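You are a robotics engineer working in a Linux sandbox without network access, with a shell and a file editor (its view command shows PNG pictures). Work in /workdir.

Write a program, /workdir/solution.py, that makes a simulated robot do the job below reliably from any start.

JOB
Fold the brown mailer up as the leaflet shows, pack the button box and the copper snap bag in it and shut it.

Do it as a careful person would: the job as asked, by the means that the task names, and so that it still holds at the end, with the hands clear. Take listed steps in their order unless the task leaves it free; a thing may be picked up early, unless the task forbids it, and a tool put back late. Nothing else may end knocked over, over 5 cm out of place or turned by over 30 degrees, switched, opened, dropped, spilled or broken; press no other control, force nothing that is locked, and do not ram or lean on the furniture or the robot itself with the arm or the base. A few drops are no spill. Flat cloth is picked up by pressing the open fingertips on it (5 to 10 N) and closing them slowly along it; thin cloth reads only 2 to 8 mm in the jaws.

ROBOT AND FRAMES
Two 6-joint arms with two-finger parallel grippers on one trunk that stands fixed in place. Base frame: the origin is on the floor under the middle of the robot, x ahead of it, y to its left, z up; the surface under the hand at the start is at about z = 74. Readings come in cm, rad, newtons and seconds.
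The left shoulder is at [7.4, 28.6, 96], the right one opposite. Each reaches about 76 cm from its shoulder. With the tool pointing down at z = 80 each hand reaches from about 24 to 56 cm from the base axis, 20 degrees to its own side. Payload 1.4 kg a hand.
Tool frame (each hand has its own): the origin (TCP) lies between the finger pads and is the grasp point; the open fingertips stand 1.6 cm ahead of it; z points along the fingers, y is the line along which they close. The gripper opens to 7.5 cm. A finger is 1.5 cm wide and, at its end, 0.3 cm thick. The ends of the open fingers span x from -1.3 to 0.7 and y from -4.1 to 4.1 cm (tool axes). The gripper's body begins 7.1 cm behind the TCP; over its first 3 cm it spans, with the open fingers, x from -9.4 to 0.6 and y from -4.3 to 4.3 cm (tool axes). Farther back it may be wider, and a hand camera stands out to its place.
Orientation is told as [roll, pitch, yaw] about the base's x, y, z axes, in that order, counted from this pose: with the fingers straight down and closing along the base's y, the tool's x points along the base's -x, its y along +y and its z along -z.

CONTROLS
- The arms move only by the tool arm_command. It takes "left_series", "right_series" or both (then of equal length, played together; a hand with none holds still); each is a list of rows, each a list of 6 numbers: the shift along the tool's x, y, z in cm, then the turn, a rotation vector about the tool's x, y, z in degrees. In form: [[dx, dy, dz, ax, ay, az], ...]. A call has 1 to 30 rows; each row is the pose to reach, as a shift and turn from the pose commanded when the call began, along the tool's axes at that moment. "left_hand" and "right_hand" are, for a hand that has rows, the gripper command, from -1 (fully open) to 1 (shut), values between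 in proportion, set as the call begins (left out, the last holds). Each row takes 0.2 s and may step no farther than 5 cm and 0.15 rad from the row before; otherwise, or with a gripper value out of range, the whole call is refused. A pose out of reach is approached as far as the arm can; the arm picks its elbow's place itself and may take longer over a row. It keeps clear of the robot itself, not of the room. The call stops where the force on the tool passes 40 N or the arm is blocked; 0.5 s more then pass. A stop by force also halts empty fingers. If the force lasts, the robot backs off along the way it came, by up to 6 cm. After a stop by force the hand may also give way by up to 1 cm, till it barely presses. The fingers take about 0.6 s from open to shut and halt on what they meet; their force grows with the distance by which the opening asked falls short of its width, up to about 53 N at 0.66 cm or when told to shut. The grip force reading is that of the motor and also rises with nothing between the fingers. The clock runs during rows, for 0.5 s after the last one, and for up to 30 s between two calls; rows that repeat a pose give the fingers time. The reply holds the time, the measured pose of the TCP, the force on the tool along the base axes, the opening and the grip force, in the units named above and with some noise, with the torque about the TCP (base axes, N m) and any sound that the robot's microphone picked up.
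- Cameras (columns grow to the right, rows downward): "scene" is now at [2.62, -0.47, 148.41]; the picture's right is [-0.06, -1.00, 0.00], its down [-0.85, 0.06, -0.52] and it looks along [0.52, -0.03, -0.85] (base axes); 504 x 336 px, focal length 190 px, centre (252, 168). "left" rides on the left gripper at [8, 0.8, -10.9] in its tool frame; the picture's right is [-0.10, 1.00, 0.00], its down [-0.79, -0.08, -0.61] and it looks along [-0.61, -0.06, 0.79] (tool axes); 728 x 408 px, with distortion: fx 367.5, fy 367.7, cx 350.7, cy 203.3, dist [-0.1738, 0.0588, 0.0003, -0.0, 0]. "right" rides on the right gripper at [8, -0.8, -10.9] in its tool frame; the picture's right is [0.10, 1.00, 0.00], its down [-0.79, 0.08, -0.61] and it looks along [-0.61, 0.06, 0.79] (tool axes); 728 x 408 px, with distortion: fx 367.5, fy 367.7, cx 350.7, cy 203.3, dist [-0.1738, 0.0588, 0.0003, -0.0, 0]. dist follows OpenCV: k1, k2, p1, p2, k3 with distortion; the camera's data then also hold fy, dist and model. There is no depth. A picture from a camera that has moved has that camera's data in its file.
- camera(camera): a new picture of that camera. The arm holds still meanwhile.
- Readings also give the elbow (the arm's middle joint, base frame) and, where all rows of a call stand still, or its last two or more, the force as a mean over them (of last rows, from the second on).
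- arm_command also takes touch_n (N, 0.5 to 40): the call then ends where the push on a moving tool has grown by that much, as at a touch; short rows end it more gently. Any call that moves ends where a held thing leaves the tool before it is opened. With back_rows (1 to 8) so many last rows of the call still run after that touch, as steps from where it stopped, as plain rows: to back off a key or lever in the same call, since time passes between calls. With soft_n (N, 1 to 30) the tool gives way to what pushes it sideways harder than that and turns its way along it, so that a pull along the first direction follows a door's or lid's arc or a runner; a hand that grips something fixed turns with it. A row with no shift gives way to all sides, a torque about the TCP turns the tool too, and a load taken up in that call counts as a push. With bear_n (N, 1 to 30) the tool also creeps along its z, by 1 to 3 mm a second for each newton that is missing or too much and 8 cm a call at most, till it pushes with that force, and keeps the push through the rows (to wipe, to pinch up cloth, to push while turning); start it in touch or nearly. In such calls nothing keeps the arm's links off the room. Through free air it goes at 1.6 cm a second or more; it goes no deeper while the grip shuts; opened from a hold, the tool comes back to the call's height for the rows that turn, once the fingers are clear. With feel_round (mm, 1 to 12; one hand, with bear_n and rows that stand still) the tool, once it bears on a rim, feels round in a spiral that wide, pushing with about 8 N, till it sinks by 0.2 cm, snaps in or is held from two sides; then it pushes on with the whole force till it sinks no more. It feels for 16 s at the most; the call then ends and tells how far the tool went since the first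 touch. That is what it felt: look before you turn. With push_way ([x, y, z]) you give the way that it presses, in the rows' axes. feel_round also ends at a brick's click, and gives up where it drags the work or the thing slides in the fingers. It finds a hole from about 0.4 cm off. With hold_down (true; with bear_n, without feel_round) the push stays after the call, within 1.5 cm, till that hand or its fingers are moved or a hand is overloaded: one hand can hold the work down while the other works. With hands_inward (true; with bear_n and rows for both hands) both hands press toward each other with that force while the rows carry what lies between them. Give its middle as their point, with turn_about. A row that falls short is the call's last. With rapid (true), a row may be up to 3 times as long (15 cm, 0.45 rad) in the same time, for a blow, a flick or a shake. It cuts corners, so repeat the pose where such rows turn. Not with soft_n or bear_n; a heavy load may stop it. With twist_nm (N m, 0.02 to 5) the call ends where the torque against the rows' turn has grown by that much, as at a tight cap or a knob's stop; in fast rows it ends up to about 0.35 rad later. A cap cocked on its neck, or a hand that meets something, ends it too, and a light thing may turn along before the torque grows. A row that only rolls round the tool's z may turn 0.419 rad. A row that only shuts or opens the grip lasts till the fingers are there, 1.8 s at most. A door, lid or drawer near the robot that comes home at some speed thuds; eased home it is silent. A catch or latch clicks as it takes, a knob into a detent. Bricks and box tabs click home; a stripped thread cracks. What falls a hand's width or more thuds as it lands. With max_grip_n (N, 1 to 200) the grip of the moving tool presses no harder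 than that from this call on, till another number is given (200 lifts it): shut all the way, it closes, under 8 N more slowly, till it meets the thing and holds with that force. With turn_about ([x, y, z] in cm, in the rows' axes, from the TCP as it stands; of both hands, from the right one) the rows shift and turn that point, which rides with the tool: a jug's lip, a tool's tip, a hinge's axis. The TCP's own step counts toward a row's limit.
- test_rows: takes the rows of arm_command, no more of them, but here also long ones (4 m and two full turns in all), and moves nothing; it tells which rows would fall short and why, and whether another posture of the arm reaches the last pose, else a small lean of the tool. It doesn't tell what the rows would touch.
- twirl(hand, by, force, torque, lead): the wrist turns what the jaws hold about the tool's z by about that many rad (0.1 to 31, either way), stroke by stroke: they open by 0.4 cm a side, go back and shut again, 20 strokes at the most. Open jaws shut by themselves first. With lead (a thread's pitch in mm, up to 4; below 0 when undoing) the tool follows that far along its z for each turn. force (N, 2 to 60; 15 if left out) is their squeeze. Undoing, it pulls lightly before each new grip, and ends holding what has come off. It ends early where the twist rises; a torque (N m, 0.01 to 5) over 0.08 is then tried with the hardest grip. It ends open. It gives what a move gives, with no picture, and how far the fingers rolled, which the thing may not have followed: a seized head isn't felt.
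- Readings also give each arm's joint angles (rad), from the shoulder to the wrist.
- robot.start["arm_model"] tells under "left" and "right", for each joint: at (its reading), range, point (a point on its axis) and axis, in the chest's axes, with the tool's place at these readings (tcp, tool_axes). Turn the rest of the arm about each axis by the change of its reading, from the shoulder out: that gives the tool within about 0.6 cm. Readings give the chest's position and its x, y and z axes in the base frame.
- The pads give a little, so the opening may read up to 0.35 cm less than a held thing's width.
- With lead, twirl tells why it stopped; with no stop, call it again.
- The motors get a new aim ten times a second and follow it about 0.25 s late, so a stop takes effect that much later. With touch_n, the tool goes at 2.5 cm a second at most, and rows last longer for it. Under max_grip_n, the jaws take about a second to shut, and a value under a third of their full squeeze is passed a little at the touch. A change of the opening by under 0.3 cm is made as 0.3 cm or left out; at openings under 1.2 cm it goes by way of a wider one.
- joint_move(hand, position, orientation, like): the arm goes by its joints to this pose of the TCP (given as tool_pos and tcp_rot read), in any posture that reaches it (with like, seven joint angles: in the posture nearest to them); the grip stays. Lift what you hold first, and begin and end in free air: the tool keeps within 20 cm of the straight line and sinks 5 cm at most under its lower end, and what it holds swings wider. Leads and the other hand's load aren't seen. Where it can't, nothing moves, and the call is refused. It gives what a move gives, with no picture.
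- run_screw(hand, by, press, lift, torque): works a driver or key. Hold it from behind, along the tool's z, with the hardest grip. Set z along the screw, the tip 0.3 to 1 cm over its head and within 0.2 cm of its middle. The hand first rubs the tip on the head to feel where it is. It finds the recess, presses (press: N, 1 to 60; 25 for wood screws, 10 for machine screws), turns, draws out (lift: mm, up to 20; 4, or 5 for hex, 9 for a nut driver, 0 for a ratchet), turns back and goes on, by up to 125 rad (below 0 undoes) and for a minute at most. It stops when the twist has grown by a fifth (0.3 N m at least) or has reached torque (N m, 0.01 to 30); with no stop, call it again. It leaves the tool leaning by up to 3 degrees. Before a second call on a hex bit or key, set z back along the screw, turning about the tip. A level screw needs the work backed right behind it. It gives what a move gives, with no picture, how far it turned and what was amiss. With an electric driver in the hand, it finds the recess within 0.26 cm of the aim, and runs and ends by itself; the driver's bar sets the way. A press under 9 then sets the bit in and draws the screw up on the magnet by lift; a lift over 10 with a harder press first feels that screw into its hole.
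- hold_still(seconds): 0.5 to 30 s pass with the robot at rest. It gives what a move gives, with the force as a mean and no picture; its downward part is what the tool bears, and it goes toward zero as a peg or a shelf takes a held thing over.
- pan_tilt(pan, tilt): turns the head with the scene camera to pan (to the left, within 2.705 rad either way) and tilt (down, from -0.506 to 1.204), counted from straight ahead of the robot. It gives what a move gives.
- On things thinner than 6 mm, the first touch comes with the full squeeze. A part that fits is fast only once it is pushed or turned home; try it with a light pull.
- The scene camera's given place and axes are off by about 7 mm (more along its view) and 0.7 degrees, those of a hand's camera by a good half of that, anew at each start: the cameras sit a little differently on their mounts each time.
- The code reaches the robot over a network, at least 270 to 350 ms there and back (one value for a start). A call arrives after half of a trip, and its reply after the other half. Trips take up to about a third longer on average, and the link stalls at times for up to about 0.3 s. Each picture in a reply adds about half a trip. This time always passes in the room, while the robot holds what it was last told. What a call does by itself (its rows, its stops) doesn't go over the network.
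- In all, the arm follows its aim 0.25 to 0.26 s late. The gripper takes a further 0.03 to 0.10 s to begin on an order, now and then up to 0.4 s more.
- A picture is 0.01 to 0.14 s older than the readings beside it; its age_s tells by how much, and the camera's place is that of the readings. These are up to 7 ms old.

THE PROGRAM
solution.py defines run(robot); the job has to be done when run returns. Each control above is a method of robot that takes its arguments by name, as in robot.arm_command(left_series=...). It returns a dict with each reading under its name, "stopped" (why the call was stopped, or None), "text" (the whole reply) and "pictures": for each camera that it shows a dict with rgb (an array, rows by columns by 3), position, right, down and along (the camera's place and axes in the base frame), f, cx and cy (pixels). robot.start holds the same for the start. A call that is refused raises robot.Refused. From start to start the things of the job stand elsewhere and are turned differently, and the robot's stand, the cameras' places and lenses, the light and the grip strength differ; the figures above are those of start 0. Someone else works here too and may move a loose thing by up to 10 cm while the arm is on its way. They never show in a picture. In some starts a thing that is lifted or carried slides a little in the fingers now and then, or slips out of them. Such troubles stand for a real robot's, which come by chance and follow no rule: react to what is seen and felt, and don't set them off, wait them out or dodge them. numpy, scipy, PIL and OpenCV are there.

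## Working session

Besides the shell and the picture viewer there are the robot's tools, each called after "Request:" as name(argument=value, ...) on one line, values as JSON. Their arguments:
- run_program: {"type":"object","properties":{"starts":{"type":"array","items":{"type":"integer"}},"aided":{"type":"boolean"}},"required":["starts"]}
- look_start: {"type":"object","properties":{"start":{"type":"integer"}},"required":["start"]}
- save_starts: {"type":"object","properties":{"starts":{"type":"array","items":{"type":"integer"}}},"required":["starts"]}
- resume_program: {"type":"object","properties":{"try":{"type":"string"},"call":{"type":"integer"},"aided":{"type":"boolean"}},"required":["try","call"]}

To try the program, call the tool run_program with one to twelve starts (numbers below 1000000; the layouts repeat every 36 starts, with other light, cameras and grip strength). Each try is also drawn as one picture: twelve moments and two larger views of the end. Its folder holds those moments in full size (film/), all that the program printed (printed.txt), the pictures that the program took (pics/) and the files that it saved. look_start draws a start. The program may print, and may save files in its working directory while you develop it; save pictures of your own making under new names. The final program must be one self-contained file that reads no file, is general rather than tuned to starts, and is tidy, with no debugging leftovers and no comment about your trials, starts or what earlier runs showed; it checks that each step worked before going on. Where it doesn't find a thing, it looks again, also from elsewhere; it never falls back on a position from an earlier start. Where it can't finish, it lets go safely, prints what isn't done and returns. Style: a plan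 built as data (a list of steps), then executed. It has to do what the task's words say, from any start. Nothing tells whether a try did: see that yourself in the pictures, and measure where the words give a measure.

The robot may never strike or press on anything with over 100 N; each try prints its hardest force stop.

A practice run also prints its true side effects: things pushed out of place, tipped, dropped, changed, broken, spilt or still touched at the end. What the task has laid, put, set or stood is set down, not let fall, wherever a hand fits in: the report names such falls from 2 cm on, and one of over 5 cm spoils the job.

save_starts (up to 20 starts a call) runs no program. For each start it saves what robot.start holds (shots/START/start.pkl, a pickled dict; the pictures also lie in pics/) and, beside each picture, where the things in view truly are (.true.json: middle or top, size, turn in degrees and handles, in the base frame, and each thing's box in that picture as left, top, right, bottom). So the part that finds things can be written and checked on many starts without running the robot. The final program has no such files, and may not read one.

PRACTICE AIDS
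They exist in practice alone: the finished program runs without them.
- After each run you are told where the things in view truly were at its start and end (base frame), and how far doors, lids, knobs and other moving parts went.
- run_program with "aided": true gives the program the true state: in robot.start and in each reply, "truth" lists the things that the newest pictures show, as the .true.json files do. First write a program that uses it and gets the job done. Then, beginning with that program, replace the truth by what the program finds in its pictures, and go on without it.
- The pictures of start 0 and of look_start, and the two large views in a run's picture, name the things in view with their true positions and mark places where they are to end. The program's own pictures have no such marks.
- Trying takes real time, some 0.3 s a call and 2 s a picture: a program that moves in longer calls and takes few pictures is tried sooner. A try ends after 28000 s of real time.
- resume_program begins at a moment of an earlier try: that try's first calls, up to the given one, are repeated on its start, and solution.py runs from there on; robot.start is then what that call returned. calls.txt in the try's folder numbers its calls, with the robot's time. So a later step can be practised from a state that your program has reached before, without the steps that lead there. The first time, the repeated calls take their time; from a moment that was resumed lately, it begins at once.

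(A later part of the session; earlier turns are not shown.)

```bash
cd /workdir && cat src/d_hands.py src/e_vision.py
```

```text
# --------------------------------------------------------------------------------------- the hands

class Hands:
    """Leads the two tools along Aims, given what is known of the errors in their readings."""

    def __init__(self, robot):
        self.robot, self.reply, self.clicks = robot, robot.start, 0
        self.errors = {hand: np.zeros(12) for hand in HANDS}
        self.way = {hand: np.zeros(6) for hand in HANDS}
        self.command = {hand: self.read(hand) for hand in HANDS}
        self.goal = {hand: Aim(self.true(hand)) for hand in HANDS}

    def call(self, control, **arguments):
        try:
            reply = getattr(self.robot, control)(**arguments)
        except self.robot.Refused as refusal:
            raise Trouble(f'{control} was refused: {refusal}')
        if 'left_tool_pos' in reply:
            self.reply = reply
        self.clicks += 'click' in reply['text']
        return reply

    def wait(self, seconds):
        self.call('hold_still', seconds=seconds)

    def gap(self, hand):
        return self.reply[f'{hand}_finger_gap']

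    def read(self, hand):
        R = Rotation.from_euler('xyz', self.reply[f'{hand}_tcp_rot']).as_matrix() @ TOOL_DOWN
        return pose(self.reply[f'{hand}_tool_pos'], R)

    def true(self, hand):
        q = joints_for(hand, self.read(hand))[0]
        lag = np.degrees(joints_for(hand, self.command[hand])[0] - q)
        load = STIFFNESS * (lag - np.clip(lag, -FRICTION, FRICTION))
        return true_pose(hand, q - np.radians(SAG * load), self.way[hand], self.errors[hand])

    def joints(self, hand, aim):
        """Joint angles to ask for, so that the tool comes to the aim and exerts its wrench."""
        T = aim.T
        for _ in range(3):
            T = T @ inverse(true_pose(hand, joints_for(hand, T)[0], 0, self.errors[hand])) @ aim.T
        q = joints_for(hand, T)[0]
        return q + np.radians((1 / STIFFNESS + SAG) * joint_torques(hand, q, aim.wrench))

    def swing_to(self, hand, aim):
        """Go by the robot's own joint move, which needs no knowledge of the last command."""
        turn = Rotation.from_matrix(aim.T[:3, :3] @ TOOL_DOWN).as_euler('xyz')
        self.call('joint_move', hand=hand, position=aim.T[:3, 3].tolist(), orientation=turn.tolist())
        self.command[hand], self.goal[hand] = aim.T, aim

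    def move(self, paths, gaps=None, shift=1.5, turn=5.7, **options):
        """Go through the Aims of one hand or both; False if a held thing left the tool on the way."""
        commands = {}
        for hand, aims in in_step(self.goal, paths, shift, turn).items():
            last, commands[hand] = self.joints(hand, self.goal[hand]), []
            for aim in aims:
                q = self.joints(hand, aim)
                self.way[hand], last = np.clip(self.way[hand] + np.degrees(q - last) / 0.15, -1, 1), q
                commands[hand].append(Aim(forward(hand, q + np.radians((FRICTION + PLAY) * self.way[hand]))))
            self.goal[hand] = aims[-1]
        rows = in_step({hand: Aim(T) for hand, T in self.command.items()}, commands, 4.9, 8.5)
        options.update({f'{hand}_hand': float(np.clip(1 - gap / 3.75, -1, 1)) for hand, gap in (gaps or {}).items()})
        for first in range(0, max(map(len, rows.values())), 30):
            for hand in rows:
                part = rows[hand][first:first + 30]
                options[f'{hand}_series'] = [untwist(inverse(self.command[hand]) @ row.T).tolist() for row in part]
            reply = self.call('arm_command', **options)
            for hand in rows:
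                self.command[hand] = self.read(hand) if reply['stopped'] else rows[hand][first:first + 30][-1].T
            short = max(map(float, re.findall(r'short by ([\d.]+) cm', reply['text'])), default=0)
            if reply['stopped'] or short > 2.5:
                self.goal.update({hand: Aim(self.true(hand)) for hand in rows})
                if 'held thing' in (reply['stopped'] or ''):
                    return False
                raise Trouble(reply['stopped'] or 'a pose was out of reach')
        return True


# ---------------------------------------------------------------------------------------- pictures

def make_marks():
    """Points along the panels' edges and round the two slots: owner, point, way out of the card."""
    slots = [np.array([(8 * s, -1.1), (8 * s, 1.1), (8.41 * s, 1.1), (8.41 * s, -1.1)][::s]) for s in (1, -1)]
    owners, points, outward = [], [], []
    for owner, loop in [*enumerate(OUTLINES), *((0, slot) for slot in slots)]:
        for a, b in zip(loop, np.roll(loop, -1, 0)):
            count = max(1, round(np.linalg.norm(b - a) / 0.5))
            owners += [owner] * count
            points += [[*(a + (b - a) * (k + 0.5) / count), 0] for k in range(count)]
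            outward += [cross([*unit(b - a), 0], UP)] * count
    return np.array(owners), np.array(points), np.array(outward)


MARK_OWNER, MARKS, MARK_OUT = make_marks()
MARK_IN_SLOT = (MARK_OWNER == 0) & (np.abs(MARKS[:, :2]) < [8.6, 2]).all(1)


def first_panel(frames, eye, points):
    """The panel that the ray to each point meets first (-1: none), and at what share of the way."""
    found, share = np.full(len(points), -1), np.full(len(points), np.inf)
    for i, F in enumerate(frames):
        start, rays = (eye - F[:3, 3]) @ F[:3, :3], (points - eye) @ F[:3, :3]
        t = (np.sign(start[2]) * CARD / 2 - start[2]) / (rays[:, 2] + 1e-12)
        hits = start[:2] + t[:, None] * rays[:, :2]
        k = np.flatnonzero((t > 0) & (t < share) & (hits > OUTLINES[i].min(0)).all(1)
                           & (hits < OUTLINES[i].max(0)).all(1))
        k = k[inside(OUTLINES[i], hits[k])]
        found[k], share[k] = i, t[k]
    return found, share


def camera_pose(picture):
    return pose(picture['position'], frame(picture['along'], np.asarray(picture['right'])))


class Sheet:
    """A level grid over the table, on which pictures are laid out as if seen from above."""

    def __init__(self, middle, half, scale, height=0.):
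        self.corner, self.scale, self.z = np.asarray(middle[:2]) - half, scale, TABLE + height
        self.shape = tuple((2 * scale * np.broadcast_to(half, 2)).astype(int) + 1)
        self.points = self.at(grid(*map(np.arange, self.shape)))

    def at(self, cells):
        return np.c_[self.corner + np.atleast_2d(cells) / self.scale, np.full(len(np.atleast_2d(cells)), self.z)]

    def shadow(self, eye, frames):
        """The mailer's panels as cast on the sheet from an eye."""
        mask = np.zeros(self.shape, np.float32)
        for F, outline in zip(frames, OUTLINES):
            rays = outline @ F[:3, :2].T + F[:3, 3] - eye
            cast = eye[:2] + rays[:, :2] * (self.z - eye[2]) / rays[:, 2:]
            cv2.fillPoly(mask, [((cast - self.corner)[:, ::-1] * self.scale * 16).astype(np.int32)], 1, shift=4)
        return mask


class View:
    """A picture.  Hue, the log of green over red, is low on the table, higher on card, highest on grey."""

    def __init__(self, camera, picture):
        self.camera, self.given = camera, camera_pose(picture)
        self.focal = np.array([picture['f'], picture.get('fy', picture['f'])])
        self.centre, self.distortion = np.array([picture['cx'], picture['cy']]), picture.get('dist', (0, 0))
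        rgb = picture['rgb'].astype(np.float32) + 5
        red, green, blue = np.moveaxis(rgb, 2, 0)
        red[:] = np.where(red > 254, np.maximum(red, green * (green / blue)**0.65), red)    # mend burnt-out red
        rgb = gaussian_filter(rgb, (0.7, 0.7, 0))
        soft = np.log(gaussian_filter(rgb, (0.8, 0.8, 0)))
        self.light, self.hue, self.blue = np.log(rgb[..., 1]), soft[..., 1] - soft[..., 0], soft[..., 2] - soft[..., 0]
        self.free = np.pad(np.ones(np.array(self.hue.shape) - 4, np.float32), 2)
        self.C, self.table_hue, self.card_hue = self.given, None, None

    def project(self, points):
        seen = (points - self.C[:3, 3]) @ self.C[:3, :3]
        flat = seen[:, :2] / np.maximum(seen[:, 2:], 0.01)
        flat /= np.maximum(1, np.linalg.norm(flat, axis=1, keepdims=True) / 2)
        r2 = (flat**2).sum(1, keepdims=True)
        return flat * (1 + self.distortion[0] * r2 + self.distortion[1] * r2**2) * self.focal + self.centre

    @staticmethod
    def sample(image, pixels):
        return map_coordinates(image, [pixels[..., 1], pixels[..., 0]], order=1)

    def hide(self, parts):
        """Leave out what these convex parts of the arms cover."""
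        for part in parts:
            part = part[(part - self.C[:3, 3]) @ self.C[:3, 2] > 2]
            if len(part) > 2:
                hull = cv2.convexHull(self.project(part).astype(np.int32))
                cv2.fillConvexPoly(self.free, hull, 0)
                cv2.polylines(self.free, [hull], True, 0, 7 if self.camera == 'scene' else 25)

    def lay(self, sheet, *images):
        pixels = self.project(sheet.points)
        return [self.sample(image, pixels).reshape(sheet.shape) for image in images]

    def learn_hues(self, middle):
        """Split the brown round a point into table and card."""
        hue, blue, free = self.lay(Sheet(middle, 30, 2), self.hue, self.blue, self.free)
        hue = hue[(free > 0.5) & (blue < -0.25) & (hue > -0.55) & (hue < -0.06)]
        if len(hue) < 200:
            raise Trouble('the table is not in view')
        tones = np.percentile(hue, [10, 90])
        for _ in range(4):
            tones = np.array([np.median(hue[hue <= tones.mean()]), np.median(hue[hue >= tones.mean()])])
        self.table_hue, self.card_hue = tones

    def cardness(self):
        """1 on card, -1 on other things, 0 where the arms are."""
        off = (self.hue - self.card_hue) / 0.075
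        return np.clip(2 - 2 * np.maximum(np.abs(off), (self.blue + 0.5) / 0.3), -1, 1) * self.free

    def seek(self, M, folds, reach, turns, pull=0.):
        """The pose near M at which the mailer's outline covers most card, and the share covered."""
        frames, small, large = panel_frames(folds), Sheet(M[:3, 3], 40, 2), Sheet(M[:3, 3], 40 + reach, 2)
        card, free = self.lay(large, self.cardness(), self.free)
        shifts = Sheet([0, 0], reach, 2).points * [1, 1, 0]
        best = -np.inf
        for turn in turns:
            turned = M @ pose(0 * UP, rot(UP, turn))
            shadow = small.shadow(self.C[:3, 3], turned @ frames)
            scores = cv2.matchTemplate(card, shadow, cv2.TM_CCORR).ravel()
            scores -= pull * ((shifts**2).sum(1) + turn**2 / 9)
            k = scores.argmax()
            if scores[k] > best:
                seen = cv2.matchTemplate(free, shadow, cv2.TM_CCORR).ravel()[k]
                best, result = scores[k], (pose(shifts[k]) @ turned, scores[k] / max(seen, shadow.sum() / 3))
        return result

    def edges(self, frames, among=slice(None)):
        """The marks that should show: owner, point, pixel, normal in the picture, whether card is behind."""
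        eye = self.C[:3, 3]
        facing = np.einsum('ij,ij->i', frames[:, :3, 2], eye - frames[:, :3, 3])
        k = np.arange(len(MARKS))[among]
        local = MARKS[k] + np.outer(np.sign(facing[MARK_OWNER[k]]), UP) * CARD / 2
        points = place_points(frames, MARK_OWNER[k], local)
        pixels = self.project(points)
        ok = (self.sample(self.free, pixels) > 0.5) & (
            np.abs(facing[MARK_OWNER[k]]) > 0.17 * np.linalg.norm(points - eye, axis=1))
        k, local, points, pixels = k[ok], local[ok], points[ok], pixels[ok]
        owners = MARK_OWNER[k]
        out, up = np.einsum('nij,nj->ni', frames[owners, :3, :3], MARK_OUT[k]), frames[owners, :3, 2]
        along = self.project(points + 0.05 * np.cross(up, out)) - pixels
        normals = along[:, ::-1] * [1, -1] / np.linalg.norm(along, axis=1, keepdims=True)
        spread = ((self.project(points + 0.05 * out) - pixels) * normals).sum(1, keepdims=True) / 0.05
        normals *= np.sign(spread)
        aside = out * np.clip(2.5 / np.abs(spread), 0.2, 2)
        front = first_panel(frames, eye, points - aside)[0]
        behind, share = first_panel(frames, eye, points + aside)
        alike = np.abs(np.einsum('ij,ij->i', up, frames[behind, :3, 2])) > 0.9
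        ok = (front == owners) & (first_panel(frames, eye, points - 0.1 * out)[0] == owners) & np.where(
            MARK_IN_SLOT[k], np.abs(spread[:, 0]) > 7, (behind < 0) | ((share > 0.97) & ~alike))
        return owners[ok], local[ok], pixels[ok], normals[ok], ((behind >= 0) & ~MARK_IN_SLOT[k])[ok]

    def contrast(self, pixels, normals, on_card):
        """How much like an edge of the card the picture is at these pixels."""
        step = self.sample(self.light, pixels - normals) - self.sample(self.light, pixels + normals)
        inner, outer = (self.sample(self.hue, pixels + k * normals) - self.card_hue for k in (-2.5, 2.5))
        tint = np.abs(self.sample(self.hue, pixels - normals) - self.sample(self.hue, pixels + normals))
        ok = (np.abs(inner) < 0.09) & np.where(on_card, np.abs(outer) < 0.09, np.abs(outer) > np.abs(inner) + 0.025)
        return ok * (self.sample(self.free, pixels) > 0.5) * (np.abs(step) + np.where(on_card, 0, tint))

    def match(self, frames, reach):
        """Marks with an edge within reach (cm): owner, point, pixel of the edge, normal, reach in pixels."""
        owners, local, pixels, normals, on_card = self.edges(frames)
        distance = np.linalg.norm(place_points(frames, owners, local) - self.C[:3, 3], axis=1)
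        span = np.maximum(reach * self.focal[0] / distance, 2)
        ticks = np.linspace(-1, 1, 2 * int(span.max(initial=2) * 1.5) + 1)
        offsets = span[:, None] * ticks
        contrast = self.contrast(pixels[:, None] + offsets[..., None] * normals[:, None], normals[:, None],
                                 on_card[:, None])
        before, here, after = contrast[:, :-2], contrast[:, 1:-1], contrast[:, 2:]
        worth = np.minimum(here, 0.2) * (here >= before) * (here >= after) * (1 - ticks[1:-1]**2 / 2)
        k = np.arange(len(owners)), worth.argmax(1)
        between = (before[k] - after[k]) / (before[k] - 2 * here[k] + after[k] - 1e-9) / 2
        offset = offsets[:, 1:-1][k] + np.clip(between, -0.5, 0.5) * span * (ticks[1] - ticks[0])
        ok = worth[k] > 0.03
        self.found, self.expected = ok.sum(), len(ok)
        return owners[ok], local[ok], (pixels + offset[:, None] * normals)[ok], normals[ok], span[ok]


# -------------------------------------------------------------------------- the state of the world

ERRORS = {'left': slice(0, 18), 'right': slice(18, 36), 'scene': slice(36, 42)}
STAND, FOLDS, KNOWN = slice(42, 45), slice(45, 61), 61
ARM_SPREAD = [1, 1, 1, 2, 2, 2, 0.8, 0.5, 0.4, 0.4, 0.8, 0.6, 0.25, 0.25, 0.6, 0.2, 0.2, 0.2]
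SCENE_SPREAD = [0.7, 0.7, 1.2, 0.7, 0.7, 0.7]
JITTER = np.array([0.06, 0.06, 0.06, 0.12, 0.12, 0.12])


def state_frames(state):
    return on_table(*state[STAND]) @ panel_frames(dict(zip(NAMES[1:], state[FOLDS])))


class Eyes:
    """Fits the mailer's pose and folds, and the errors of the arms and cameras, to pictures."""

    def __init__(self, hands):
        self.hands, self.hues = hands, {}
        self.state = np.zeros(KNOWN)
        self.spread = np.diag(np.square(2 * ARM_SPREAD + SCENE_SPREAD + [1] * 19))
        pictures = hands.robot.start['pictures']
        self.mounts = {hand: inverse(hands.read(hand)) @ camera_pose(pictures[hand]) for hand in HANDS}

    def place(self, view, errors):
        if view.camera == 'scene':
            return view.given @ twist(errors)
        mount = self.mounts[view.camera]
        q = joints_for(view.camera, view.given @ inverse(mount))[0]
        return true_pose(view.camera, q, view.way, errors) @ mount @ twist(errors[12:])

    def take(self, camera):
        view = View(camera, self.hands.call('camera', camera=camera)['pictures'][camera])
        view.way, view.C = self.hands.way.get(camera), None
        view.C = self.place(view, self.state[ERRORS[camera]])
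        for hand in HANDS:
            parts = arm_parts(hand, self.hands.true(hand), self.hands.gap(hand))
            view.hide(parts[:3] if hand == camera else parts)
        view.table_hue, view.card_hue = self.hues.get(camera, (None, None))
        return view

    def misfit(self, view, state, jitter, matches):
        """Distances of the marks from their edges, and their derivatives by the state and by the jitter."""
        owners, local, pixels, normals, _ = matches
        errors, frames = state[ERRORS[view.camera]], state_frames(state)
        C = self.place(view, errors)
        view.C = C @ twist(jitter)
        points = place_points(frames, owners, local)
        here = view.project(points)
        slope = np.column_stack([((view.project(points + 1e-3 * e) - here) * normals).sum(1) / 1e-3 for e in (X, Y, UP)])
        turning = lambda centre: np.radians(np.cross(points - centre, slope))
        by_jitter = -np.c_[slope @ C[:3, :3], turning(C[:3, 3]) @ C[:3, :3]]
        by_state = np.zeros((len(points), KNOWN))
        by_state[:, ERRORS[view.camera]] = by_jitter @ np.column_stack(
            [untwist(inverse(C) @ self.place(view, errors + 1e-3 * e)) / 1e-3 for e in np.eye(len(errors))])
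        by_state[:, STAND] = np.c_[slope[:, :2], turning(frames[0, :3, 3])[:, 2]]
        for i, F in enumerate(frames[1:], 1):
            by_state[:, FOLDS.start + i - 1] = CARRIES[i, owners] * (
                turning(apply(F, CREASE_POINT[i])) @ F[:3, :3] @ CREASE_AXIS[i])
        return ((here - pixels) * normals).sum(1), by_state, by_jitter

    def fit(self, views, spread, reaches, hints=()):
        """The likeliest state, with its spread; hints are first matches for each view."""
        mean = np.r_[self.state, np.zeros(6 * len(views))]
        known = block_diag(np.linalg.inv(spread), *[np.diag(JITTER**-2)] * len(views))
        x, jitters = mean.copy(), [slice(KNOWN + 6 * k, KNOWN + 6 * k + 6) for k in range(len(views))]
        for reach in [None] * bool(hints) + list(reaches):
            matches = [view.match(state_frames(x), reach) for view in views] if reach else hints
            for _ in range(2):
                curve, slope = known.copy(), known @ (x - mean)
                for view, jitter, match in zip(views, jitters, matches):
                    J = np.zeros((len(match[0]), len(x)))
                    distance, J[:, :KNOWN], J[:, jitter] = self.misfit(view, x, x[jitter], match)
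                    weight = 1 / (1 + (3 * distance / match[-1])**2) / 1.5**2
                    curve += J.T @ (weight[:, None] * J)
                    slope += J.T @ (weight * distance)
                x = x - np.linalg.solve(curve, slope)
            for view, jitter in zip(views, jitters):
                view.C = self.place(view, x[ERRORS[view.camera]]) @ twist(x[jitter])
        return x[:KNOWN], np.linalg.inv(curve)[:KNOWN, :KNOWN]

    def find_blank(self, view):
        """Begin with the flat blank, wherever it lies in the head's view."""
        view.learn_hues([45, 0])
        M, share = view.seek(on_table(45, 0, 0), {}, 30, range(0, 360, 6))
        if share < 0.5:
            raise Trouble('the blank is not to be seen')
        self.state[STAND] = *M[:2, 3], yaw_of(M)
        self.spread[STAND, STAND], self.spread[FOLDS, FOLDS] = np.diag([9, 9, 36]), 0.01 * np.eye(len(NAMES) - 1)
        self.calibrate(view)

    def calibrate(self, view):
        """Learn from one view of the flat blank; False if its edges were not made out."""
        M = on_table(*self.state[STAND])
        if view.camera not in self.hues:
            view.learn_hues(apply(M, [0, 6, 0]))
        seeming = view.seek(M, {}, 9, range(-12, 13, 2), pull=1)[0]
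        owners, local, pixels, normals, _ = view.edges(seeming @ panel_frames({}))
        hint = owners, local, pixels, normals, np.full(len(owners), 200)
        state, spread = self.fit([view], self.spread, (1.6, 1, 0.6, 0.35, 0.2), [hint])
        if view.found < max(50, 0.55 * view.expected):
            return False
        self.state, self.spread = state, spread
        self.hues[view.camera] = view.table_hue, view.card_hue
        for hand in HANDS:
            self.hands.errors[hand] = state[ERRORS[hand]]
            self.hands.goal[hand] = Aim(self.hands.true(hand))
        return True
```

```bash
cd /workdir && cat src/f_items.py src/g_job.py src/h_place.py
```

```text
# ------------------------------------------------------------------------------ the things to pack

def box_looks(x, y, top, body):
    """Contrast with the table of a white label with a blue stripe and a yellow disc."""
    stripe, disc = top * (y > 0.65), np.hypot(x + 2.3, y + 0.75) < 1.05
    return {'hue': 0.3 * body, 'haze': 0.3 * body - 0.55 * disc, 'light': 0.7 * top - 0.6 * stripe}


def bag_looks(x, y, top, body):
    """Contrast with the table of clear film round a heap of glinting snaps, with an empty header."""
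    snaps = top * (x < 2.25)
    return {'hue': 0.07 * top - 0.16 * snaps, 'haze': 0.17 * top - 0.07 * snaps, 'grain': 0.11 * snaps}


class Item:
    """A thing to pack.  Its frame T lies on the surface under its middle, x along its long side."""

    def __init__(self, name, hand, size, looks, level, likeness):
        self.name, self.hand, self.size = name, hand, np.array(size)
        self.looks, self.level, self.likeness = looks, level, likeness
        self.T, self.in_hand, self.moved, self.packed = None, None, False, False

    def points(self, T):
        return apply(T, grid(np.linspace(-0.5, 0.5, 7), np.linspace(-0.5, 0.5, 5), [1]) * self.size)

    def seek(self, view, middle, half, scale, floor=0.):
        """The pose at which the picture is most like the item, and how much so (up to 1)."""
        sheet, cells = Sheet(middle, np.add(half, 6), scale, floor + self.level), Sheet([0, 0], 6, scale)
        blur = lambda image, cm: gaussian_filter(np.float32(image), cm * scale)
        light, hue, blue, free = (blur(image, 0.15) for image in
                                  view.lay(sheet, view.light, view.hue, view.blue, view.free))
        if free.max() < 0.9:
            return None, 0.
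        seen = {'light': light, 'hue': hue, 'haze': blue - hue, 'grain': blur((light - blur(light, 0.5))**2, 0.3)**0.5}
        seen = {name: (image - np.median(image[free > 0.9])) * (free > 0.9) for name, image in seen.items()}
        ray = view.C[:3, 3] - sheet.points.mean(0)

        def match(yaw):
            x, y, _ = (cells.points @ rot(UP, yaw)).T.reshape(3, *cells.shape)
            covers = lambda at, rim=0: np.float32(np.maximum(np.abs(x - at[0]) - self.size[0] / 2,
                                                             np.abs(y - at[1]) - self.size[1] / 2) < rim)
            top, foot, near = covers((0, 0)), covers(ray @ rot(UP, yaw) * self.level / ray[2]), covers((0, 0), 1.4)
            mean = lambda image, weights: cv2.matchTemplate(image, weights, cv2.TM_CCORR) / near.sum()
            scores = 0
            for name, model in self.looks(x, y, top, np.maximum(top, foot)).items():
                model = blur(model, 0.15 + 0.3 / scale)
                model = near * (model - model[near > 0].mean())
                variance = mean(seen[name]**2, near) - mean(seen[name], near)**2
                scores += 2 / 3 * mean(seen[name], model) / (variance + model[near > 0].var())
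            cell = np.unravel_index(scores.argmax(), scores.shape)
            return scores.max(), yaw, *sheet.at(np.add(cell, 6 * scale))[0, :2]

        yaw = max(map(match, range(0, 360, 15)))[1]
        score, yaw, x, y = max(map(match, range(yaw - 10, yaw + 11, 2)))
        return pose(floor * UP) @ on_table(x, y, yaw), score

    def find(self, view):
        T, score = self.seek(view, [48, 0], [30, 62], 2)
        self.T = T if score > self.likeness else None
        return self.T is not None


def make_items():
    return [Item('button box', 'right', (7.5, 4.5, 1.8), box_looks, 1.8, 0.66),
            Item('copper snap bag', 'left', (8.8, 5.1, 1.7), bag_looks, 1.2, 0.5)]


# ------------------------------------------------------------------------------ looking and moving

LOOKOUT = {hand: sighting(hand, np.array([43, 0, 79]), 25, 10, -50, 45) for hand in HANDS}
CALIBRATION_VIEWS = [(25, 10, -50, 45), (20, 0, -110, 34), (20, 20, -30, 34), (55, 20, 30, 34), (40, 0, 30, 26)]
BLANK_MIDDLE = np.array([0, 6, 0])


class Room:
    """The table: its near edge, how far it is clear ahead, and where other things stand on it."""

    def __init__(self, view, own_points):
        self.sheet = sheet = Sheet([50, 0], np.array([35, 75]), 1)
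        x, y, _ = sheet.points.T.reshape(3, *sheet.shape)
        hue, free = view.lay(sheet, gaussian_filter(view.hue, 1), view.free)
        own = (cKDTree(own_points[:, :2]).query(sheet.points[:, :2])[0] < 3).reshape(sheet.shape)
        known = (free > 0.5) & ~own
        wood, other = (known & (sign * (np.abs(hue - view.table_hue) - limit) > 0) for sign, limit in ((-1, 0.11), (1, 0.16)))
        share = lambda part, axis: (wood & part).sum(axis) / ((known & part).sum(axis) + 1)
        self.edge = x[np.argmax(share(np.abs(y) < 40, 1) > 0.6), 0] + 1
        ends = y[0, share((x > self.edge) & (x < self.edge + 35), 0) > 0.5]
        table = (x > self.edge) & (y > ends.min(initial=0)) & (y < ends.max(initial=0))
        clutter = table & other
        self.far = x[((clutter & (np.abs(y) < 25)).sum(1) > 8) & (x[:, 0] > self.edge + 25), 0].min(initial=85)
        self.space = distance_transform_edt(np.pad(table & ~clutter & (free > 0.5), 1))[1:-1, 1:-1]
        self.obstacles = np.vstack([sheet.points[clutter.ravel()] + h * UP for h in range(1, 14, 3)])

    def margin(self, points):
        """How far points keep from the table's edges and from other things."""
        return map_coordinates(self.space, (points[:, :2] - self.sheet.corner).T, order=1)


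class Job:
    """What is known of the mailer, the things and the room, and ways to move among them."""

    def __init__(self, robot):
        self.hands = Hands(robot)
        self.eyes = Eyes(self.hands)
        self.items, self.room, self.load, self.pressed = make_items(), None, None, False

    @property
    def M(self):
        return on_table(*self.eyes.state[STAND])

    @property
    def folds(self):
        return dict(zip(NAMES[1:], self.eyes.state[FOLDS]))

    def obstacles(self, without=None):
        things = [item.points(item.T) for item in self.items if item.T is not None and item is not without]
        return np.vstack([mailer_points(self.M, self.folds), self.room.obstacles, *things])

    def route(self, hand, aim, gap, others):
        """The simplest way through the air that keeps clear of everything, else the clearest."""
        start, tree = self.hands.goal[hand], cKDTree(others)
        load = self.load.points(self.load.in_hand) if self.load and self.load.hand == hand else np.zeros((0, 3))

        def clearance(T):
            points = np.vstack([arm_points(hand, T, gap), apply(T, load)])
            return min(tree.query(points, distance_upper_bound=4)[0].min(), points[:, 2].min() - TABLE,
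                       reach_margin(hand, T) + 3)

        ends = [(end.T[:3, 3], clearance(end.T)) for end in (start, aim)]
        wanted = lambda T: min(3, *(there + 0.25 * np.linalg.norm(T[:3, 3] - at) for at, there in ends)) - 0.4
        best = -np.inf, None
        for vias in ([], [aim.up(8)], [start.up(8)], [start.up(8), aim.up(8)], [start.back(8), aim.back(8)],
                     [start.up(16), aim.up(16)], [LOOKOUT[hand]], [start.up(8), LOOKOUT[hand], aim.up(8)]):
            if all(reach_margin(hand, via.T) > 0 for via in vias):
                stops = [start, *vias, aim]
                path = [T for a, b in zip(stops, stops[1:]) for T in joint_path(hand, a.T, b.T, 0.09)]
                slack = min(clearance(T) - wanted(T) for T in path)
                best = max(best, (slack, path), key=lambda option: option[0])
                if slack > 0:
                    break
        return [Aim(T) for T in best[1]]

    def fly(self, aims, gaps=None):
        """Go through free air to Aims in the base frame."""
        paths = {}
        for hand, aim in aims.items():
            other = OTHER[hand]
            others = [self.obstacles(self.load), arm_points(other, aims.get(other, self.hands.goal[other]).T, 4)]
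            paths[hand] = self.route(hand, aim, (gaps or {}).get(hand, self.hands.gap(hand)), np.vstack(others))
        return self.hands.move(paths, gaps, 4.6, 8)

    def to(self, hand, aim, gap):
        """Fly to an Aim in the mailer's frame."""
        self.fly({hand: self.M @ aim}, {hand: gap})

    def both(self, paths, gaps=None, **options):
        """Go through Aims in the mailer's frame, to their end even if the card leaves the fingers."""
        paths = {hand: [self.M @ aim for aim in path] for hand, path in paths.items()}
        if not self.hands.move(paths, gaps, **options):
            self.hands.move({hand: path[-1:] for hand, path in paths.items()}, gaps, **options)

    def do(self, hand, path, gap=None, **options):
        self.both({hand: path}, None if gap is None else {hand: gap}, **options)

    def let_go(self):
        """Set down what is carried, ease the fingers and draw both hands back."""
        hands = self.hands
        for hand in HANDS:
            here = Aim(hands.true(hand))
            if self.load and self.load.hand == hand:
                here = here.up(min(0, TABLE + 2 - here.T[2, 3]))
                self.load.T, self.load = None, None
            gap = {hand: min(7.5, hands.gap(hand) + 1.5)}
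            for path, gaps in (([here], None), ([here] * 3, gap), ([here.back(4), here.back(6).up(4)], None)):
                if here.T[2, 3] < TABLE + 24:
                    with contextlib.suppress(Trouble):
                        hands.move({hand: path}, gaps, max_grip_n=200 if gaps else 30)

    def survey(self):
        """Find the blank, the things and the free table, and learn the errors of the arms and cameras."""
        for hand in HANDS:
            self.hands.swing_to(hand, PARKED[hand])
        self.hands.call('pan_tilt', pan=0., tilt=1.)
        view = self.eyes.take('scene')
        self.eyes.find_blank(view)
        for item in self.items:
            item.find(view)
        own = [item.points(item.T) for item in self.items if item.T is not None]
        self.room = Room(view, np.vstack([mailer_points(self.M, {}), *own]))
        middle = np.clip(apply(self.M, BLANK_MIDDLE), [41, -8, 0], [48, 8, TABLE])
        for sight in CALIBRATION_VIEWS:
            self.fly({hand: sighting(hand, middle - 2 * SIDE[hand] * Y, *sight) for hand in HANDS})
            for hand in HANDS:
                self.eyes.calibrate(self.eyes.take(hand))

    def look(self, changes):
        """See where the mailer is now, and how far these folds have gone; changes: name -> range."""
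        self.fly(LOOKOUT, dict.fromkeys(HANDS, 0))
        self.eyes.track([self.eyes.take(camera) for camera in ('scene', *HANDS)], changes)

    def find(self, item):
        """Look for a thing with the head, the arms out of its way in turn, and then with the hands."""
        for aims, cameras in ((PARKED, ['scene']), (LOOKOUT, ['scene', *HANDS])):
            self.fly(aims)
            if any(item.find(self.eyes.take(camera)) for camera in cameras):
                return
        raise Trouble(f'the {item.name} is not to be seen')


# ------------------------------------------------------------------------------ placing the mailer

FACING = on_table(43.5, 0, -90)     # the front wall towards the robot, for all but the first folds
NOTCH, SHOULDER, FRONT_WAIST, BACK_WAIST, THUMB_CUT = np.array([     # hollow corners; where to come down
    [(10, 11.65, 0), (12.3, 12.3, 0)], [(7.9, 21.45, 0), (9.5, 22.6, 0)], [(13.85, -5.95, 0), (15.3, -7.4, 0)],
    [(13.85, 5.95, 0), (15.3, 7.4, 0)], [(0, -10.8, 0), (0, -13, 0)]])
CAGES = [(a * [s, 1, 1], b * [-s, 1, 1])[::order] for s in (1, -1) for order in (1, -1)
         for a, b in ((FRONT_WAIST, SHOULDER), (FRONT_WAIST, BACK_WAIST), (THUMB_CUT, SHOULDER), (NOTCH, NOTCH))]


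def sideways(job):
    """The pose in which the front wall lies before one hand and the lid before the other."""
    x = min(max(job.room.edge + 12, 38), job.room.far - 24.5)
    return on_table(x, 0, 0 if abs(yaw_of(job.M)) < 90 else 180) @ pose(-BLANK_MIDDLE)


def lies_at(job, goal, shift, turn):
    off = inverse(goal) @ job.M
    return np.linalg.norm(off[:2, 3]) < shift and abs(yaw_of(off)) < turn


def glide(start, goal, pivot, count=16):
    """Poses on the table from one to another, along which the pivot goes straight."""
    a, b, turn = apply(start, pivot), apply(goal, pivot), wrap(yaw_of(goal) - yaw_of(start))
    return [on_table(*(a + (b - a) * k)[:2], yaw_of(start) + turn * k) @ pose(-pivot) for k in np.linspace(0, 1, count)]


def posts(cage, M, corner=0, height=0., down=0., squeeze=0.):
    """Aims that stand the edges of the shut fingers flat on the table, in two corners of the blank."""
    points, aims = [apply(M, spots[corner]) + height * UP for spots in cage], []
    for hand, point, facing in zip(HANDS, points, points[::-1]):
        out = (point - arm_base(hand)) * [1, 1, 0]
        lean = np.interp(np.linalg.norm(out), [45, 60], [0, 30])
        camera = SIDE[hand] * cross(out, UP)
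        if np.linalg.norm(cage[0][0] - cage[1][0]) < 25:      # so close, the wrists have to lean apart
            out, lean, camera = SIDE[hand] * Y, 15, -X
        aims.append(tip_on(point, unit(out) * sind(lean) - UP * cosd(lean), camera,
                           squeeze * unit(facing - point) - down * UP))
    return aims


def cage_holds(job, cage, M):
    """Whether both hands can stand in these corners, on the table and clear of each other."""
    for corner in (1, 0):
        aims = dict(zip(HANDS, posts(cage, M, corner)))
        if (job.room.margin(apply(M, [spots[corner] for spots in cage])).min() < 1.5
                or min(reach_margin(hand, aim.T) for hand, aim in aims.items()) < 4):
            return False
    left, right = (arm_points(hand, aim.T, 0) for hand, aim in aims.items())
    return cKDTree(left).query(right)[0].min() > 5


def plan_drag(job):
    """The pair of corners by which the blank gets farthest towards its place, and its poses on the way."""
    goal = sideways(job)
    shifted = pose(apply(goal, BLANK_MIDDLE) + 4 * X - apply(job.M, BLANK_MIDDLE)) @ job.M
    for end in (goal, shifted):
        poses = glide(job.M, end, BLANK_MIDDLE)
        cage, way = max(((cage, list(itertools.takewhile(lambda M: cage_holds(job, cage, M), poses)))
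                         for cage in CAGES), key=lambda option: len(option[1]))
        if len(way) > 3:
            return cage, way
    raise Trouble('the blank cannot be reached from two sides')


def drag_blank(job):
    """Stand two fingertips in hollow corners of the flat blank and slide it between them."""
    cage, way = plan_drag(job)
    first, last = way[0], way[-1]
    go = lambda *stops, **options: job.hands.move(dict(zip(HANDS, zip(*stops))), **options)
    job.fly(dict(zip(HANDS, posts(cage, first, 1, 4))), dict.fromkeys(HANDS, 0))
    go(posts(cage, first, 1, 0.5), posts(cage, first, 1, 0, 4), posts(cage, first, 0, 0, 4, 1),
       posts(cage, first, 0, 0, 4, 2.5), shift=0.8)
    for part in np.array_split(np.array(way[1:]), 3): go(*(posts(cage, M, 0, 0, 4, 2.5) for M in part))
    job.eyes.state[STAND] = *last[:2, 3], yaw_of(last)
    go(posts(cage, last, 0, 0, 2), posts(cage, last, 1, 0.5), posts(cage, last, 1, 5))


def turn_box(job, goal):
    """Slide the box by its standing front wall, as far towards a pose as one grip goes."""
    poses, options = glide(job.M, goal, 0 * UP), []
    for hand, camera_side, u in itertools.product(HANDS, (1, -1), (-4, 4)):
        grip = tip_aim([u, -HALF_WIDTH - 3.5 * cosd(job.folds['front']), 3.6], -UP, camera_side * X)
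        margins = list(itertools.takewhile(lambda margin: margin > 6, (reach_margin(hand, M @ grip.T) for M in poses)))
        options.append((len(margins), min(margins, default=0), hand, grip))
    count, _, hand, grip = max(options, key=lambda option: option[:2])
    if count < 3:
        raise Trouble('the front wall is out of reach')
    job.to(hand, grip.up(6), 3)
    job.do(hand, [grip])
    job.do(hand, [grip] * 3, 0, max_grip_n=200)
    job.do(hand, [inverse(job.M) @ M @ grip.up(0.2) for M in poses[:count]])
    job.eyes.state[STAND] = *poses[count - 1][:2, 3], yaw_of(poses[count - 1])
    job.do(hand, [grip])
    job.do(hand, [grip] * 2, 3)
    job.do(hand, [grip.up(7)], shift=2.5)


def lay_sideways(job):
    if job.folds['front'] > 60:
        turn_box(job, sideways(job))
    else:
        drag_blank(job)
```

```bash
cd /workdir && cat src/i_walls.py src/j_pack.py
```

```text
# ------------------------------------------------------------------------------- folding the walls

def across(d, x, pitch=0):
    """Maker of Aims for work on a flap that points along d, with the tool's x along the crease.

    A fingertip (at offset from the tool's middle, outwards) comes to r along d, height w and `along`
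    the crease; the tool leans outwards by lean and pushes with force (along d, upwards, along x).
    """
    outwards = np.sign(cross(UP, x) @ d)

    def aim(r, w, lean, offset=0., along=0., force=(0, 0, 0)):
        z = -d * sind(lean) - UP * cosd(lean)
        return tip_aim(d * r + UP * w + x * along, z * cosd(pitch) - x * sind(pitch), x * cosd(pitch) + z * sind(pitch),
                       outwards * offset, np.column_stack([d, UP, x])[:, :len(force)] @ force)
    return aim


def end_flap(job, way):
    """The hand and the Aim maker for the lid's end (way 1) or the front's (-1) of a sideways blank."""
    sense = np.sign(job.M[0, 0])
    return 'left' if sense * way > 0 else 'right', across(way * Y, -sense * X)


def lift_flap(job, name):
    """Pin the card behind a crease with one finger and lever the flap's edge up with the other."""
    way, hinge, edge, along = {'tuck': (1, TUCK_CREASE, TUCK_EDGE, 2.5), 'front': (-1, HALF_WIDTH, FRONT_EDGE, 3)}[name]
    hand, at = end_flap(job, way)
    start = max(job.folds[name], 0)
    flat, pressing = start < 6, (0, -12)
    tip = lambda k: hinge * X[:2] + (edge - hinge) * polar(k)
    r = np.clip(tip(start)[0] - 6.85, hinge - 2, hinge - 0.35)
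    span, lean = tip(start)[0] - r, 2.3 * flat
    slope = lambda k: np.degrees(np.arctan2(tip(k)[1], tip(k)[0] - r))

    def straddle(gap):
        inner, outer = at(r, 0.3, lean, gap / 2, along, pressing), at(r + gap, 0, lean, -gap / 2, along, (0, -3 * flat))
        return Aim(inner.T, inner.wrench + outer.wrench)

    def lever(k):
        gap = np.linalg.norm(tip(k) - [r, 0]) * cosd(slope(start)) - 0.35
        return at(r, 0.3, lean - slope(k) + slope(start), gap / 2, along, pressing)

    top = 45 if flat else 58
    job.to(hand, at(r, 3 + tip(start)[1], lean, span / 2 + 0.325, along), span + 0.65)
    job.do(hand, [at(r, 0.3, lean, span / 2 + 0.325, along), straddle(span + 0.65)], shift=1)
    job.do(hand, [straddle(span - 0.2)] * 2, 4.8, max_grip_n=15)
    job.do(hand, [lever(k) for k in np.linspace(start, top, int((top - start) / 8) + 2)[1:]] + [lever(top)] * 5, turn=8.4)
    lean += slope(start) - slope(top)
    job.do(hand, [at(r, 0.3, lean, 3.75, along)], 7.5, max_grip_n=200)
    job.do(hand, [at(r, 3, lean, 3.75, along), at(r, 7, -5, 3.75, along)], shift=2.5)


def swing(at, radii, angles, moment, lean=55, along=0.):
    """Aims that push the front or back wall round its crease with this moment (N cm)."""
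    return [at(*[HALF_WIDTH, 0.15] + r * polar(k) + 0.25 * polar(k - 90), lean, 0, along, moment / r * polar(k + 90))
            for r, k in np.broadcast(radii, angles)]


def raise_front_and_back(job):
    """Fold the front and back walls far over, so that they spring back to upright."""
    (one, front), (two, back) = end_flap(job, -1), end_flap(job, 1)
    folds, over = job.folds, [105, 120, 135]
    front_down = lambda force: front(*[HALF_WIDTH, 0.15] + 4.6 * polar(143), 62, 0, 2.3, force)
    back_down = lambda force: back(*[HALF_WIDTH, 0.15] + 5.1 * polar(143), 62, 0, 0, force)
    r, lean = (2.5, 55) if folds['back'] < 25 else (1, 0)
    job.to(two, back(r + 3.7 * sind(lean), 6.5, lean), 0)
    job.do(two, [back(r, 1.3, lean), back(r, 0.44, lean), back(r, 0.44, lean, force=(0, -12))], shift=1.2)
    job.to(one, front(14, 7, 55, 0, 2.3), 0)
    job.do(one, [front(12.5, 0.6, 55, 0, 2.3), front(9.9, 0.6, 55, 0, 2.3)], shift=1.2)
    job.do(one, swing(front, 4.8, range(15, 91, 15), 13, along=2.3) + swing(front, 4.8, over, 15, along=2.3))
    job.do(one, [front(*[HALF_WIDTH, 0.15] + 4.6 * polar(138), 62, 0, 2.3, (-6, -12))])
    if folds['back'] < 25:
        job.do(two, [back(r, 0.5, lean), back(5, 4, 55), back(29, 7, 55), back(28, 0.6, 55), back(24.4, 0.6, 55)], shift=2.5)
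        job.do(two, swing(back, [19.2, 19, 18.7, 18.4], [12, 24, 36, 48], 12)
               + swing(back, [18.2, 18, 17.7, 17.4, 17.2], [62, 76, 88, 100, 110], 14))
        job.hands.wait(4)
        job.do(two, swing(back, [17.5, 18, 19, 21, 22], [100, 85, 70, 58, 45], 0) + [back(22, 5, 58)], shift=3)
    else:
        job.do(two, [back(r, 0.5, lean), back(r, 9, lean)], shift=2.5)
        job.to(two, back(22, 5, 58), 0)
    job.do(two, swing(back, 5.3, [25], 0, 58) + swing(back, 5.3, range(40, 101, 15), 14)
           + swing(back, 5.3, [112, 125, 138], 16) + [back_down((-7, -14))])
    job.hands.wait(8)
    job.both({one: [front_down((-9, -20))], two: [back_down((-9, -20))]})
    job.hands.wait(8)
    job.both({one: [front_down((-2, -3))], two: [back_down((-2, -3))]})
    returning = [137, 120, 105, 90, 75]
    job.both({one: swing(front, 4.8, returning, 0, along=2.3) + [front(14, 9, 55)],
              two: swing(back, 5.3, returning, 0) + [back(14, 9, 55)]})


def from_side(hand, lean):
    """The tool's z and x for a hand that leans to its own side of the facing box, camera outwards."""
    return np.array([-SIDE[hand] * sind(lean), 0, -cosd(lean)]), SIDE[hand] * X


def grip_panel(job, hand, aim, push, opening, approach):
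    """Take a standing panel between the fingers and push it down."""
    job.to(hand, aim.back(approach), opening)
    job.do(hand, [aim], shift=2)
    job.do(hand, [aim] * 3, 0, max_grip_n=200)
    job.do(hand, [push])


def release_panel(job, hand, aim):
    job.do(hand, [aim])
    job.do(hand, [aim] * 2, 2.4)
    job.do(hand, [aim.back(9)], shift=2.5)


def on_front_wall(hand, push=0., fold=90.):
    return tip_aim([4 * SIDE[hand], -HALF_WIDTH - 4.8 * cosd(fold), 4.5], *from_side(hand, 45), 0, -push * UP)


def hold_front_wall(job, hand):
    job.to(hand, on_front_wall(hand, 0, job.folds['front']).back(7), 2.6)
    job.do(hand, [on_front_wall(hand, 0, job.folds['front']), on_front_wall(hand)])
    job.do(hand, [on_front_wall(hand)] * 3, 0, max_grip_n=200)
    job.do(hand, [on_front_wall(hand, 10)])


def fold_ears(job, hand):
    """Swing both ears of one side far in, while the other hand holds the box."""
    side = across(SIDE[hand] * X, -Y, 22)
    hold_front_wall(job, OTHER[hand])
    for wall, way in (('front', 1), ('back', -1)):
        crease = [EAR_CREASE, HALF_WIDTH + 2.4 * cosd((job.folds['back'] if way < 0 else 90) - 6)]

        def at(k, moment=0., radius=3.7, w=2.4):
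            r, v = crease + radius * polar(-k) + (0.3 + 0.65 * abs(cosd(k))) * polar(90 - k)
            return side(r, w, 50, 0, way * v, moment / radius * np.array([-sind(k), 0, -way * cosd(k)]))

        if job.folds[f'{hand} {wall} ear'] < EAR_IN:
            job.to(hand, at(-18, 0, 6.5, 7), 0)
            job.do(hand, [at(-18, 0, 6), at(-18)], shift=2)
            job.do(hand, [at(k, 4) for k in np.linspace(0, 147, 10)])
            job.hands.wait(5)
            job.do(hand, [at(k) for k in np.linspace(147, 75, 5)] + [side(15, 5, 50, 0, way * 2)], shift=2)
    release_panel(job, OTHER[hand], on_front_wall(OTHER[hand]))


def crease_side(job, hand):
    """Tip the box to get a finger under a side wall, stand the wall up and bend its inner part level."""
    side, holder, hinge = across(SIDE[hand] * X, -Y, 22), OTHER[hand], np.array([HALF_LENGTH, 0.15])
    tipped = about(SIDE[holder] * HALF_LENGTH * X, SIDE[holder] * Y, 5) @ on_front_wall(holder)

    def at(wall, inner, moment=8., radius=2.6):
        arm = radius * polar(wall + inner)
        point = 6.1 * polar(wall) + 0.67 * polar(wall + 0.8 * inner) + arm + 0.45 * polar(wall + inner - 90)
        lever = point if wall < 90 else arm
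        return side(*hinge + point, 55, 0, 1, moment * lever[::-1] * [-1, 1] / (lever @ lever))

    hold_front_wall(job, holder)
    job.to(hand, side(25, 7, 55, 0, 1), 0)
    job.do(holder, [tipped])
    job.do(hand, [side(23.5, 0.8, 55, 0, 1), side(20.3, 0.8, 55, 0, 1)], shift=1.2)
    job.do(holder, [on_front_wall(holder, 10)])
    job.do(hand, [at(wall, 15, 8, np.interp(wall, [24, 72], [4.5, 2.6])) for wall in range(0, 86, 12)]
           + [at(91, inner) for inner in (15, 35, 55, 75, 92)])
    job.hands.wait(3)
    job.do(hand, [at(90, 80, 0), at(75, 70, 0), at(60, 60, 0), at(45, 40, 0), side(21, 12, 55, 0, 1)], shift=2.5)
    release_panel(job, holder, on_front_wall(holder))


def roll_side(job, hand):
    """Stand a side wall up with one finger and pinch its inner part down with the other until it clicks."""
    side, start = across(SIDE[hand] * X, -Y, 31), job.folds[f'{hand} outer']

    def behind(wall, lean, radius=4.8, push=0., back=0.):
        point = [HALF_LENGTH, 0.15] + radius * polar(wall) + 0.2 * polar(wall - 90) + back * polar(90 - lean)
        return side(*point, lean, -2.5, 0.8, push * polar(wall + 90))

    def astride(lean, gap, depth):
        return side(*[9, 6.3] - depth * polar(90 - lean), lean, -gap / 2, 0.8)

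    hold_front_wall(job, OTHER[hand])
    job.to(hand, behind(start - 8, 126 - start, back=6), 5)
    job.do(hand, [behind(start - 8, 126 - start)] + [behind(wall, 118 - wall, push=2) for wall in np.linspace(start, 91, 5)])
    job.do(hand, [behind(91, 0, 4.6, 1), astride(-16, 5, 1.8)])
    for gap, depth in ((3.8, 2.6), (2.8, 3)):
        job.do(hand, [astride(-16, gap, depth)] * 2, gap)
    job.do(hand, [astride(-16, 1.9, 3)] * 4, 0, max_grip_n=25)
    for lean in (0, -20):
        job.do(hand, [astride(lean, 1 - 3 * sind(lean), 3)])
    job.do(hand, [astride(-8, 1.5, 3)] * 2, 3, max_grip_n=200)
    job.do(hand, [astride(-8, 1.5, -5)], shift=2.5)
    release_panel(job, OTHER[hand], on_front_wall(OTHER[hand]))


# ------------------------------------------------------------------------------------------ packing

PACKING_PITCH = 31      # the gripper's body then keeps off the open lid, and its camera off the front wall


def busy_ground(job):
    """Points on the table that the mailer is yet to sweep over, or that the hands come down on."""
    goal, upright = sideways(job), {'front': 90, 'back': 90}
    points = [mailer_points(M, job.folds)[::7] for M in glide(job.M, goal, BLANK_MIDDLE)]
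    points += [mailer_points(M, upright)[::7] for M in glide(goal, FACING, 0 * UP)]
    points += [apply(goal, grid(range(-7, 8), range(-22, 37), [0])), apply(FACING, grid(range(-32, 33), range(-6, 3), [0]))]
    return cKDTree(np.vstack(points)[:, :2])


def grasp_at(T, heading, pitch):
    """Aim for the jaws round a thing that lies at T; heading counts from its long side."""
    R = rot(UP, heading) @ rot(Y, -pitch)
    return T @ tip_on(0.15 * UP, R @ -UP, R @ -X)


def grasp_room(job, item, aim):
    """How well a grasp can be reached, and how clear of the table and the room it keeps; good above 0."""
    margin = min(reach_margin(item.hand, aim.back(d).T) for d in (0, 7)) - 4
    if margin < 0:
        return margin
    body = np.vstack(arm_parts(item.hand, aim.T, 7.5)[2:])
    near = job.room.obstacles[np.abs(job.room.obstacles - aim.T[:3, 3]).max(1) < 30]
    return min(margin / 4, body[:, 2].min() - TABLE - 1, cKDTree(body).query(near)[0].min(initial=9) - 1.5)


def packing_grasp(job, item, T):
    """The better of the two grasps by which a thing can go straight into the box, and its room."""
    return max((grasp_room(job, item, grasp_at(T, heading, PACKING_PITCH)), heading, PACKING_PITCH) for heading in (0, 180))


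def any_grasp(job, item):
    options = itertools.product((0, 180), (0, -10, 10, -20, 20), (PACKING_PITCH, 15, 0, 40, 45))
    return max((min(grasp_room(job, item, grasp_at(item.T, end + skew, pitch)), 1.5) - abs(skew) / 20
                - abs(pitch - PACKING_PITCH) / 100, end + skew, pitch) for end, skew, pitch in options)


def lies_ready(job, item):
    return item.T is not None and packing_grasp(job, item, item.T)[0] > -0.5


def lies_clear(job, item):
    return item.moved or item.T is not None and busy_ground(job).query(item.points(item.T)[:, :2])[0].min() > 1.5


def overhead(job, item):
    """The steepest view of a thing that its hand can get."""
    headings = [yaw_of(frame(UP, item.T[:3, 3] - arm_base(item.hand))) + turn for turn in (0, -40, 40, -80, 80)]
    aims = [pose(item.T[:3, 3], rot(UP, heading)) @ sighting(item.hand, UP, 0, pitch, 0, 24)
            for pitch in (0, 10, 20, 30) for heading in headings]
    return max(aims, key=lambda aim: min(reach_margin(item.hand, aim.T), 4))


def pick_up(job, item, choose):
    """Look from above and once more from just behind, then take the thing across its width; gives the grasp."""
    hand, hands = item.hand, job.hands
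    for _ in range(4):
        job.fly({hand: overhead(job, item)}, {hand: 7.5})
        item.T, score = item.seek(job.eyes.take(hand), item.T[:3, 3], 5, 6)
        if score < item.likeness - 0.1:
            job.find(item)
            continue
        room, heading, pitch = choose()
        if room < -3:
            raise Trouble(f'the {item.name} is out of reach')
        grasp = grasp_at(item.T, heading, pitch)
        job.fly({hand: grasp.back(7)})
        T, score = item.seek(job.eyes.take(hand), item.T[:3, 3], 3, 6)
        if score > item.likeness - 0.2 and np.linalg.norm((T - item.T)[:3, 3]) < 1.8:
            break
    else:
        raise Trouble(f'the {item.name} was not made out from near')
    hands.move({hand: [grasp.back(4), grasp]}, shift=1.2)
    hands.move({hand: [grasp] * 6}, {hand: 0}, max_grip_n=18)
    if not -1.3 < hands.gap(hand) - item.size[1] < 0.7:
        raise Trouble(f'the {item.name} is not in the jaws')
    item.in_hand = inverse(grasp.T) @ item.T @ pose(0 * UP, rot(UP, heading - 180 * round(heading / 180)))
    job.load = item
    return grasp


def carry(job, item, path, **options):
    """Move a held thing through Aims in the base frame."""
    if not job.hands.move({item.hand: path}, **options) or job.hands.gap(item.hand) < item.size[1] - 1.5:
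        job.load, item.T = None, None
        raise Trouble(f'the {item.name} slipped out')


def set_down(job, item, aim, spare):
    hand, hands = item.hand, job.hands
    carry(job, item, [Aim(aim.T, np.r_[-UP, 0, 0, 0])], shift=0.8)
    job.load, item.T = None, aim.T @ item.in_hand
    hands.move({hand: [aim] * 3}, {hand: min(7.5, hands.gap(hand) + spare)}, max_grip_n=200)


def move_aside(job, item):
    """Put a thing on the nearest free spot, pointing at the arm so that it is easy to take again."""
    if item.T is None:
        return job.find(item)
    busy, base = busy_ground(job), arm_base(item.hand)
    spots = grid(range(26, 62, 2), -SIDE[item.hand] * np.arange(14, 52, 2), [TABLE])

    def worth(spot):
        T = on_table(*spot[:2], yaw_of(frame(UP, spot - base)))
        points = item.points(T)
        clear = min(busy.query(points[:, :2])[0].min() - 3, job.room.margin(points).min() - 4, 0)
        return 30 * (clear + min(0, packing_grasp(job, item, T)[0] - 1)) - np.linalg.norm(spot - item.T[:3, 3]), yaw_of(T)

    spot = max(spots, key=worth)
    grasp = pick_up(job, item, lambda: any_grasp(job, item))
    place = grasp_at(on_table(*spot[:2], worth(spot)[1]), 0, np.degrees(np.arccos(-grasp.T[2, 2])))
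    carry(job, item, [grasp.up(1.2), place.up(1.2)], shift=2)
    set_down(job, item, place, 3)
    job.hands.move({item.hand: [place.back(7)]}, shift=2)
    item.moved = True


def pack(job, item):
    """Lower a thing along the back wall onto its own half of the bottom."""
    hand, s = item.hand, SIDE[item.hand]
    middle = np.array([3.05 * s, min(1, 5.2 - item.size[0] / 2), CARD + 0.3])

    def inside_box(height, back=0., raised=0.):
        tilt = rot(Y, 10 * s) @ rot(X, raised) @ rot(UP, 90)
        return job.M @ grasp_at(pose(middle + [0.1 * s * height, -back, height], tilt), 0, PACKING_PITCH)

    grasp = pick_up(job, item, lambda: packing_grasp(job, item, item.T))
    carry(job, item, [grasp.up(2.5)])
    above = inside_box(8, 2, 6)
    carry(job, item, job.route(hand, above, item.size[1], job.obstacles(item)), shift=3, turn=6)
    carry(job, item, [inside_box(6.5, 0.5, 6), inside_box(4, 0, 4), inside_box(1)], shift=1)
    set_down(job, item, inside_box(0), 1.1)
    job.hands.move({hand: [inside_box(3), inside_box(7, 1.5, 6), inside_box(10, 3, 6)]}, shift=1.2)
    item.T = None
    job.fly({hand: LOOKOUT[hand]})
    item.packed = item.seek(job.eyes.take('scene'), job.M[:3, 3], (3, 6), 3, CARD)[1] > item.likeness - 0.25
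```

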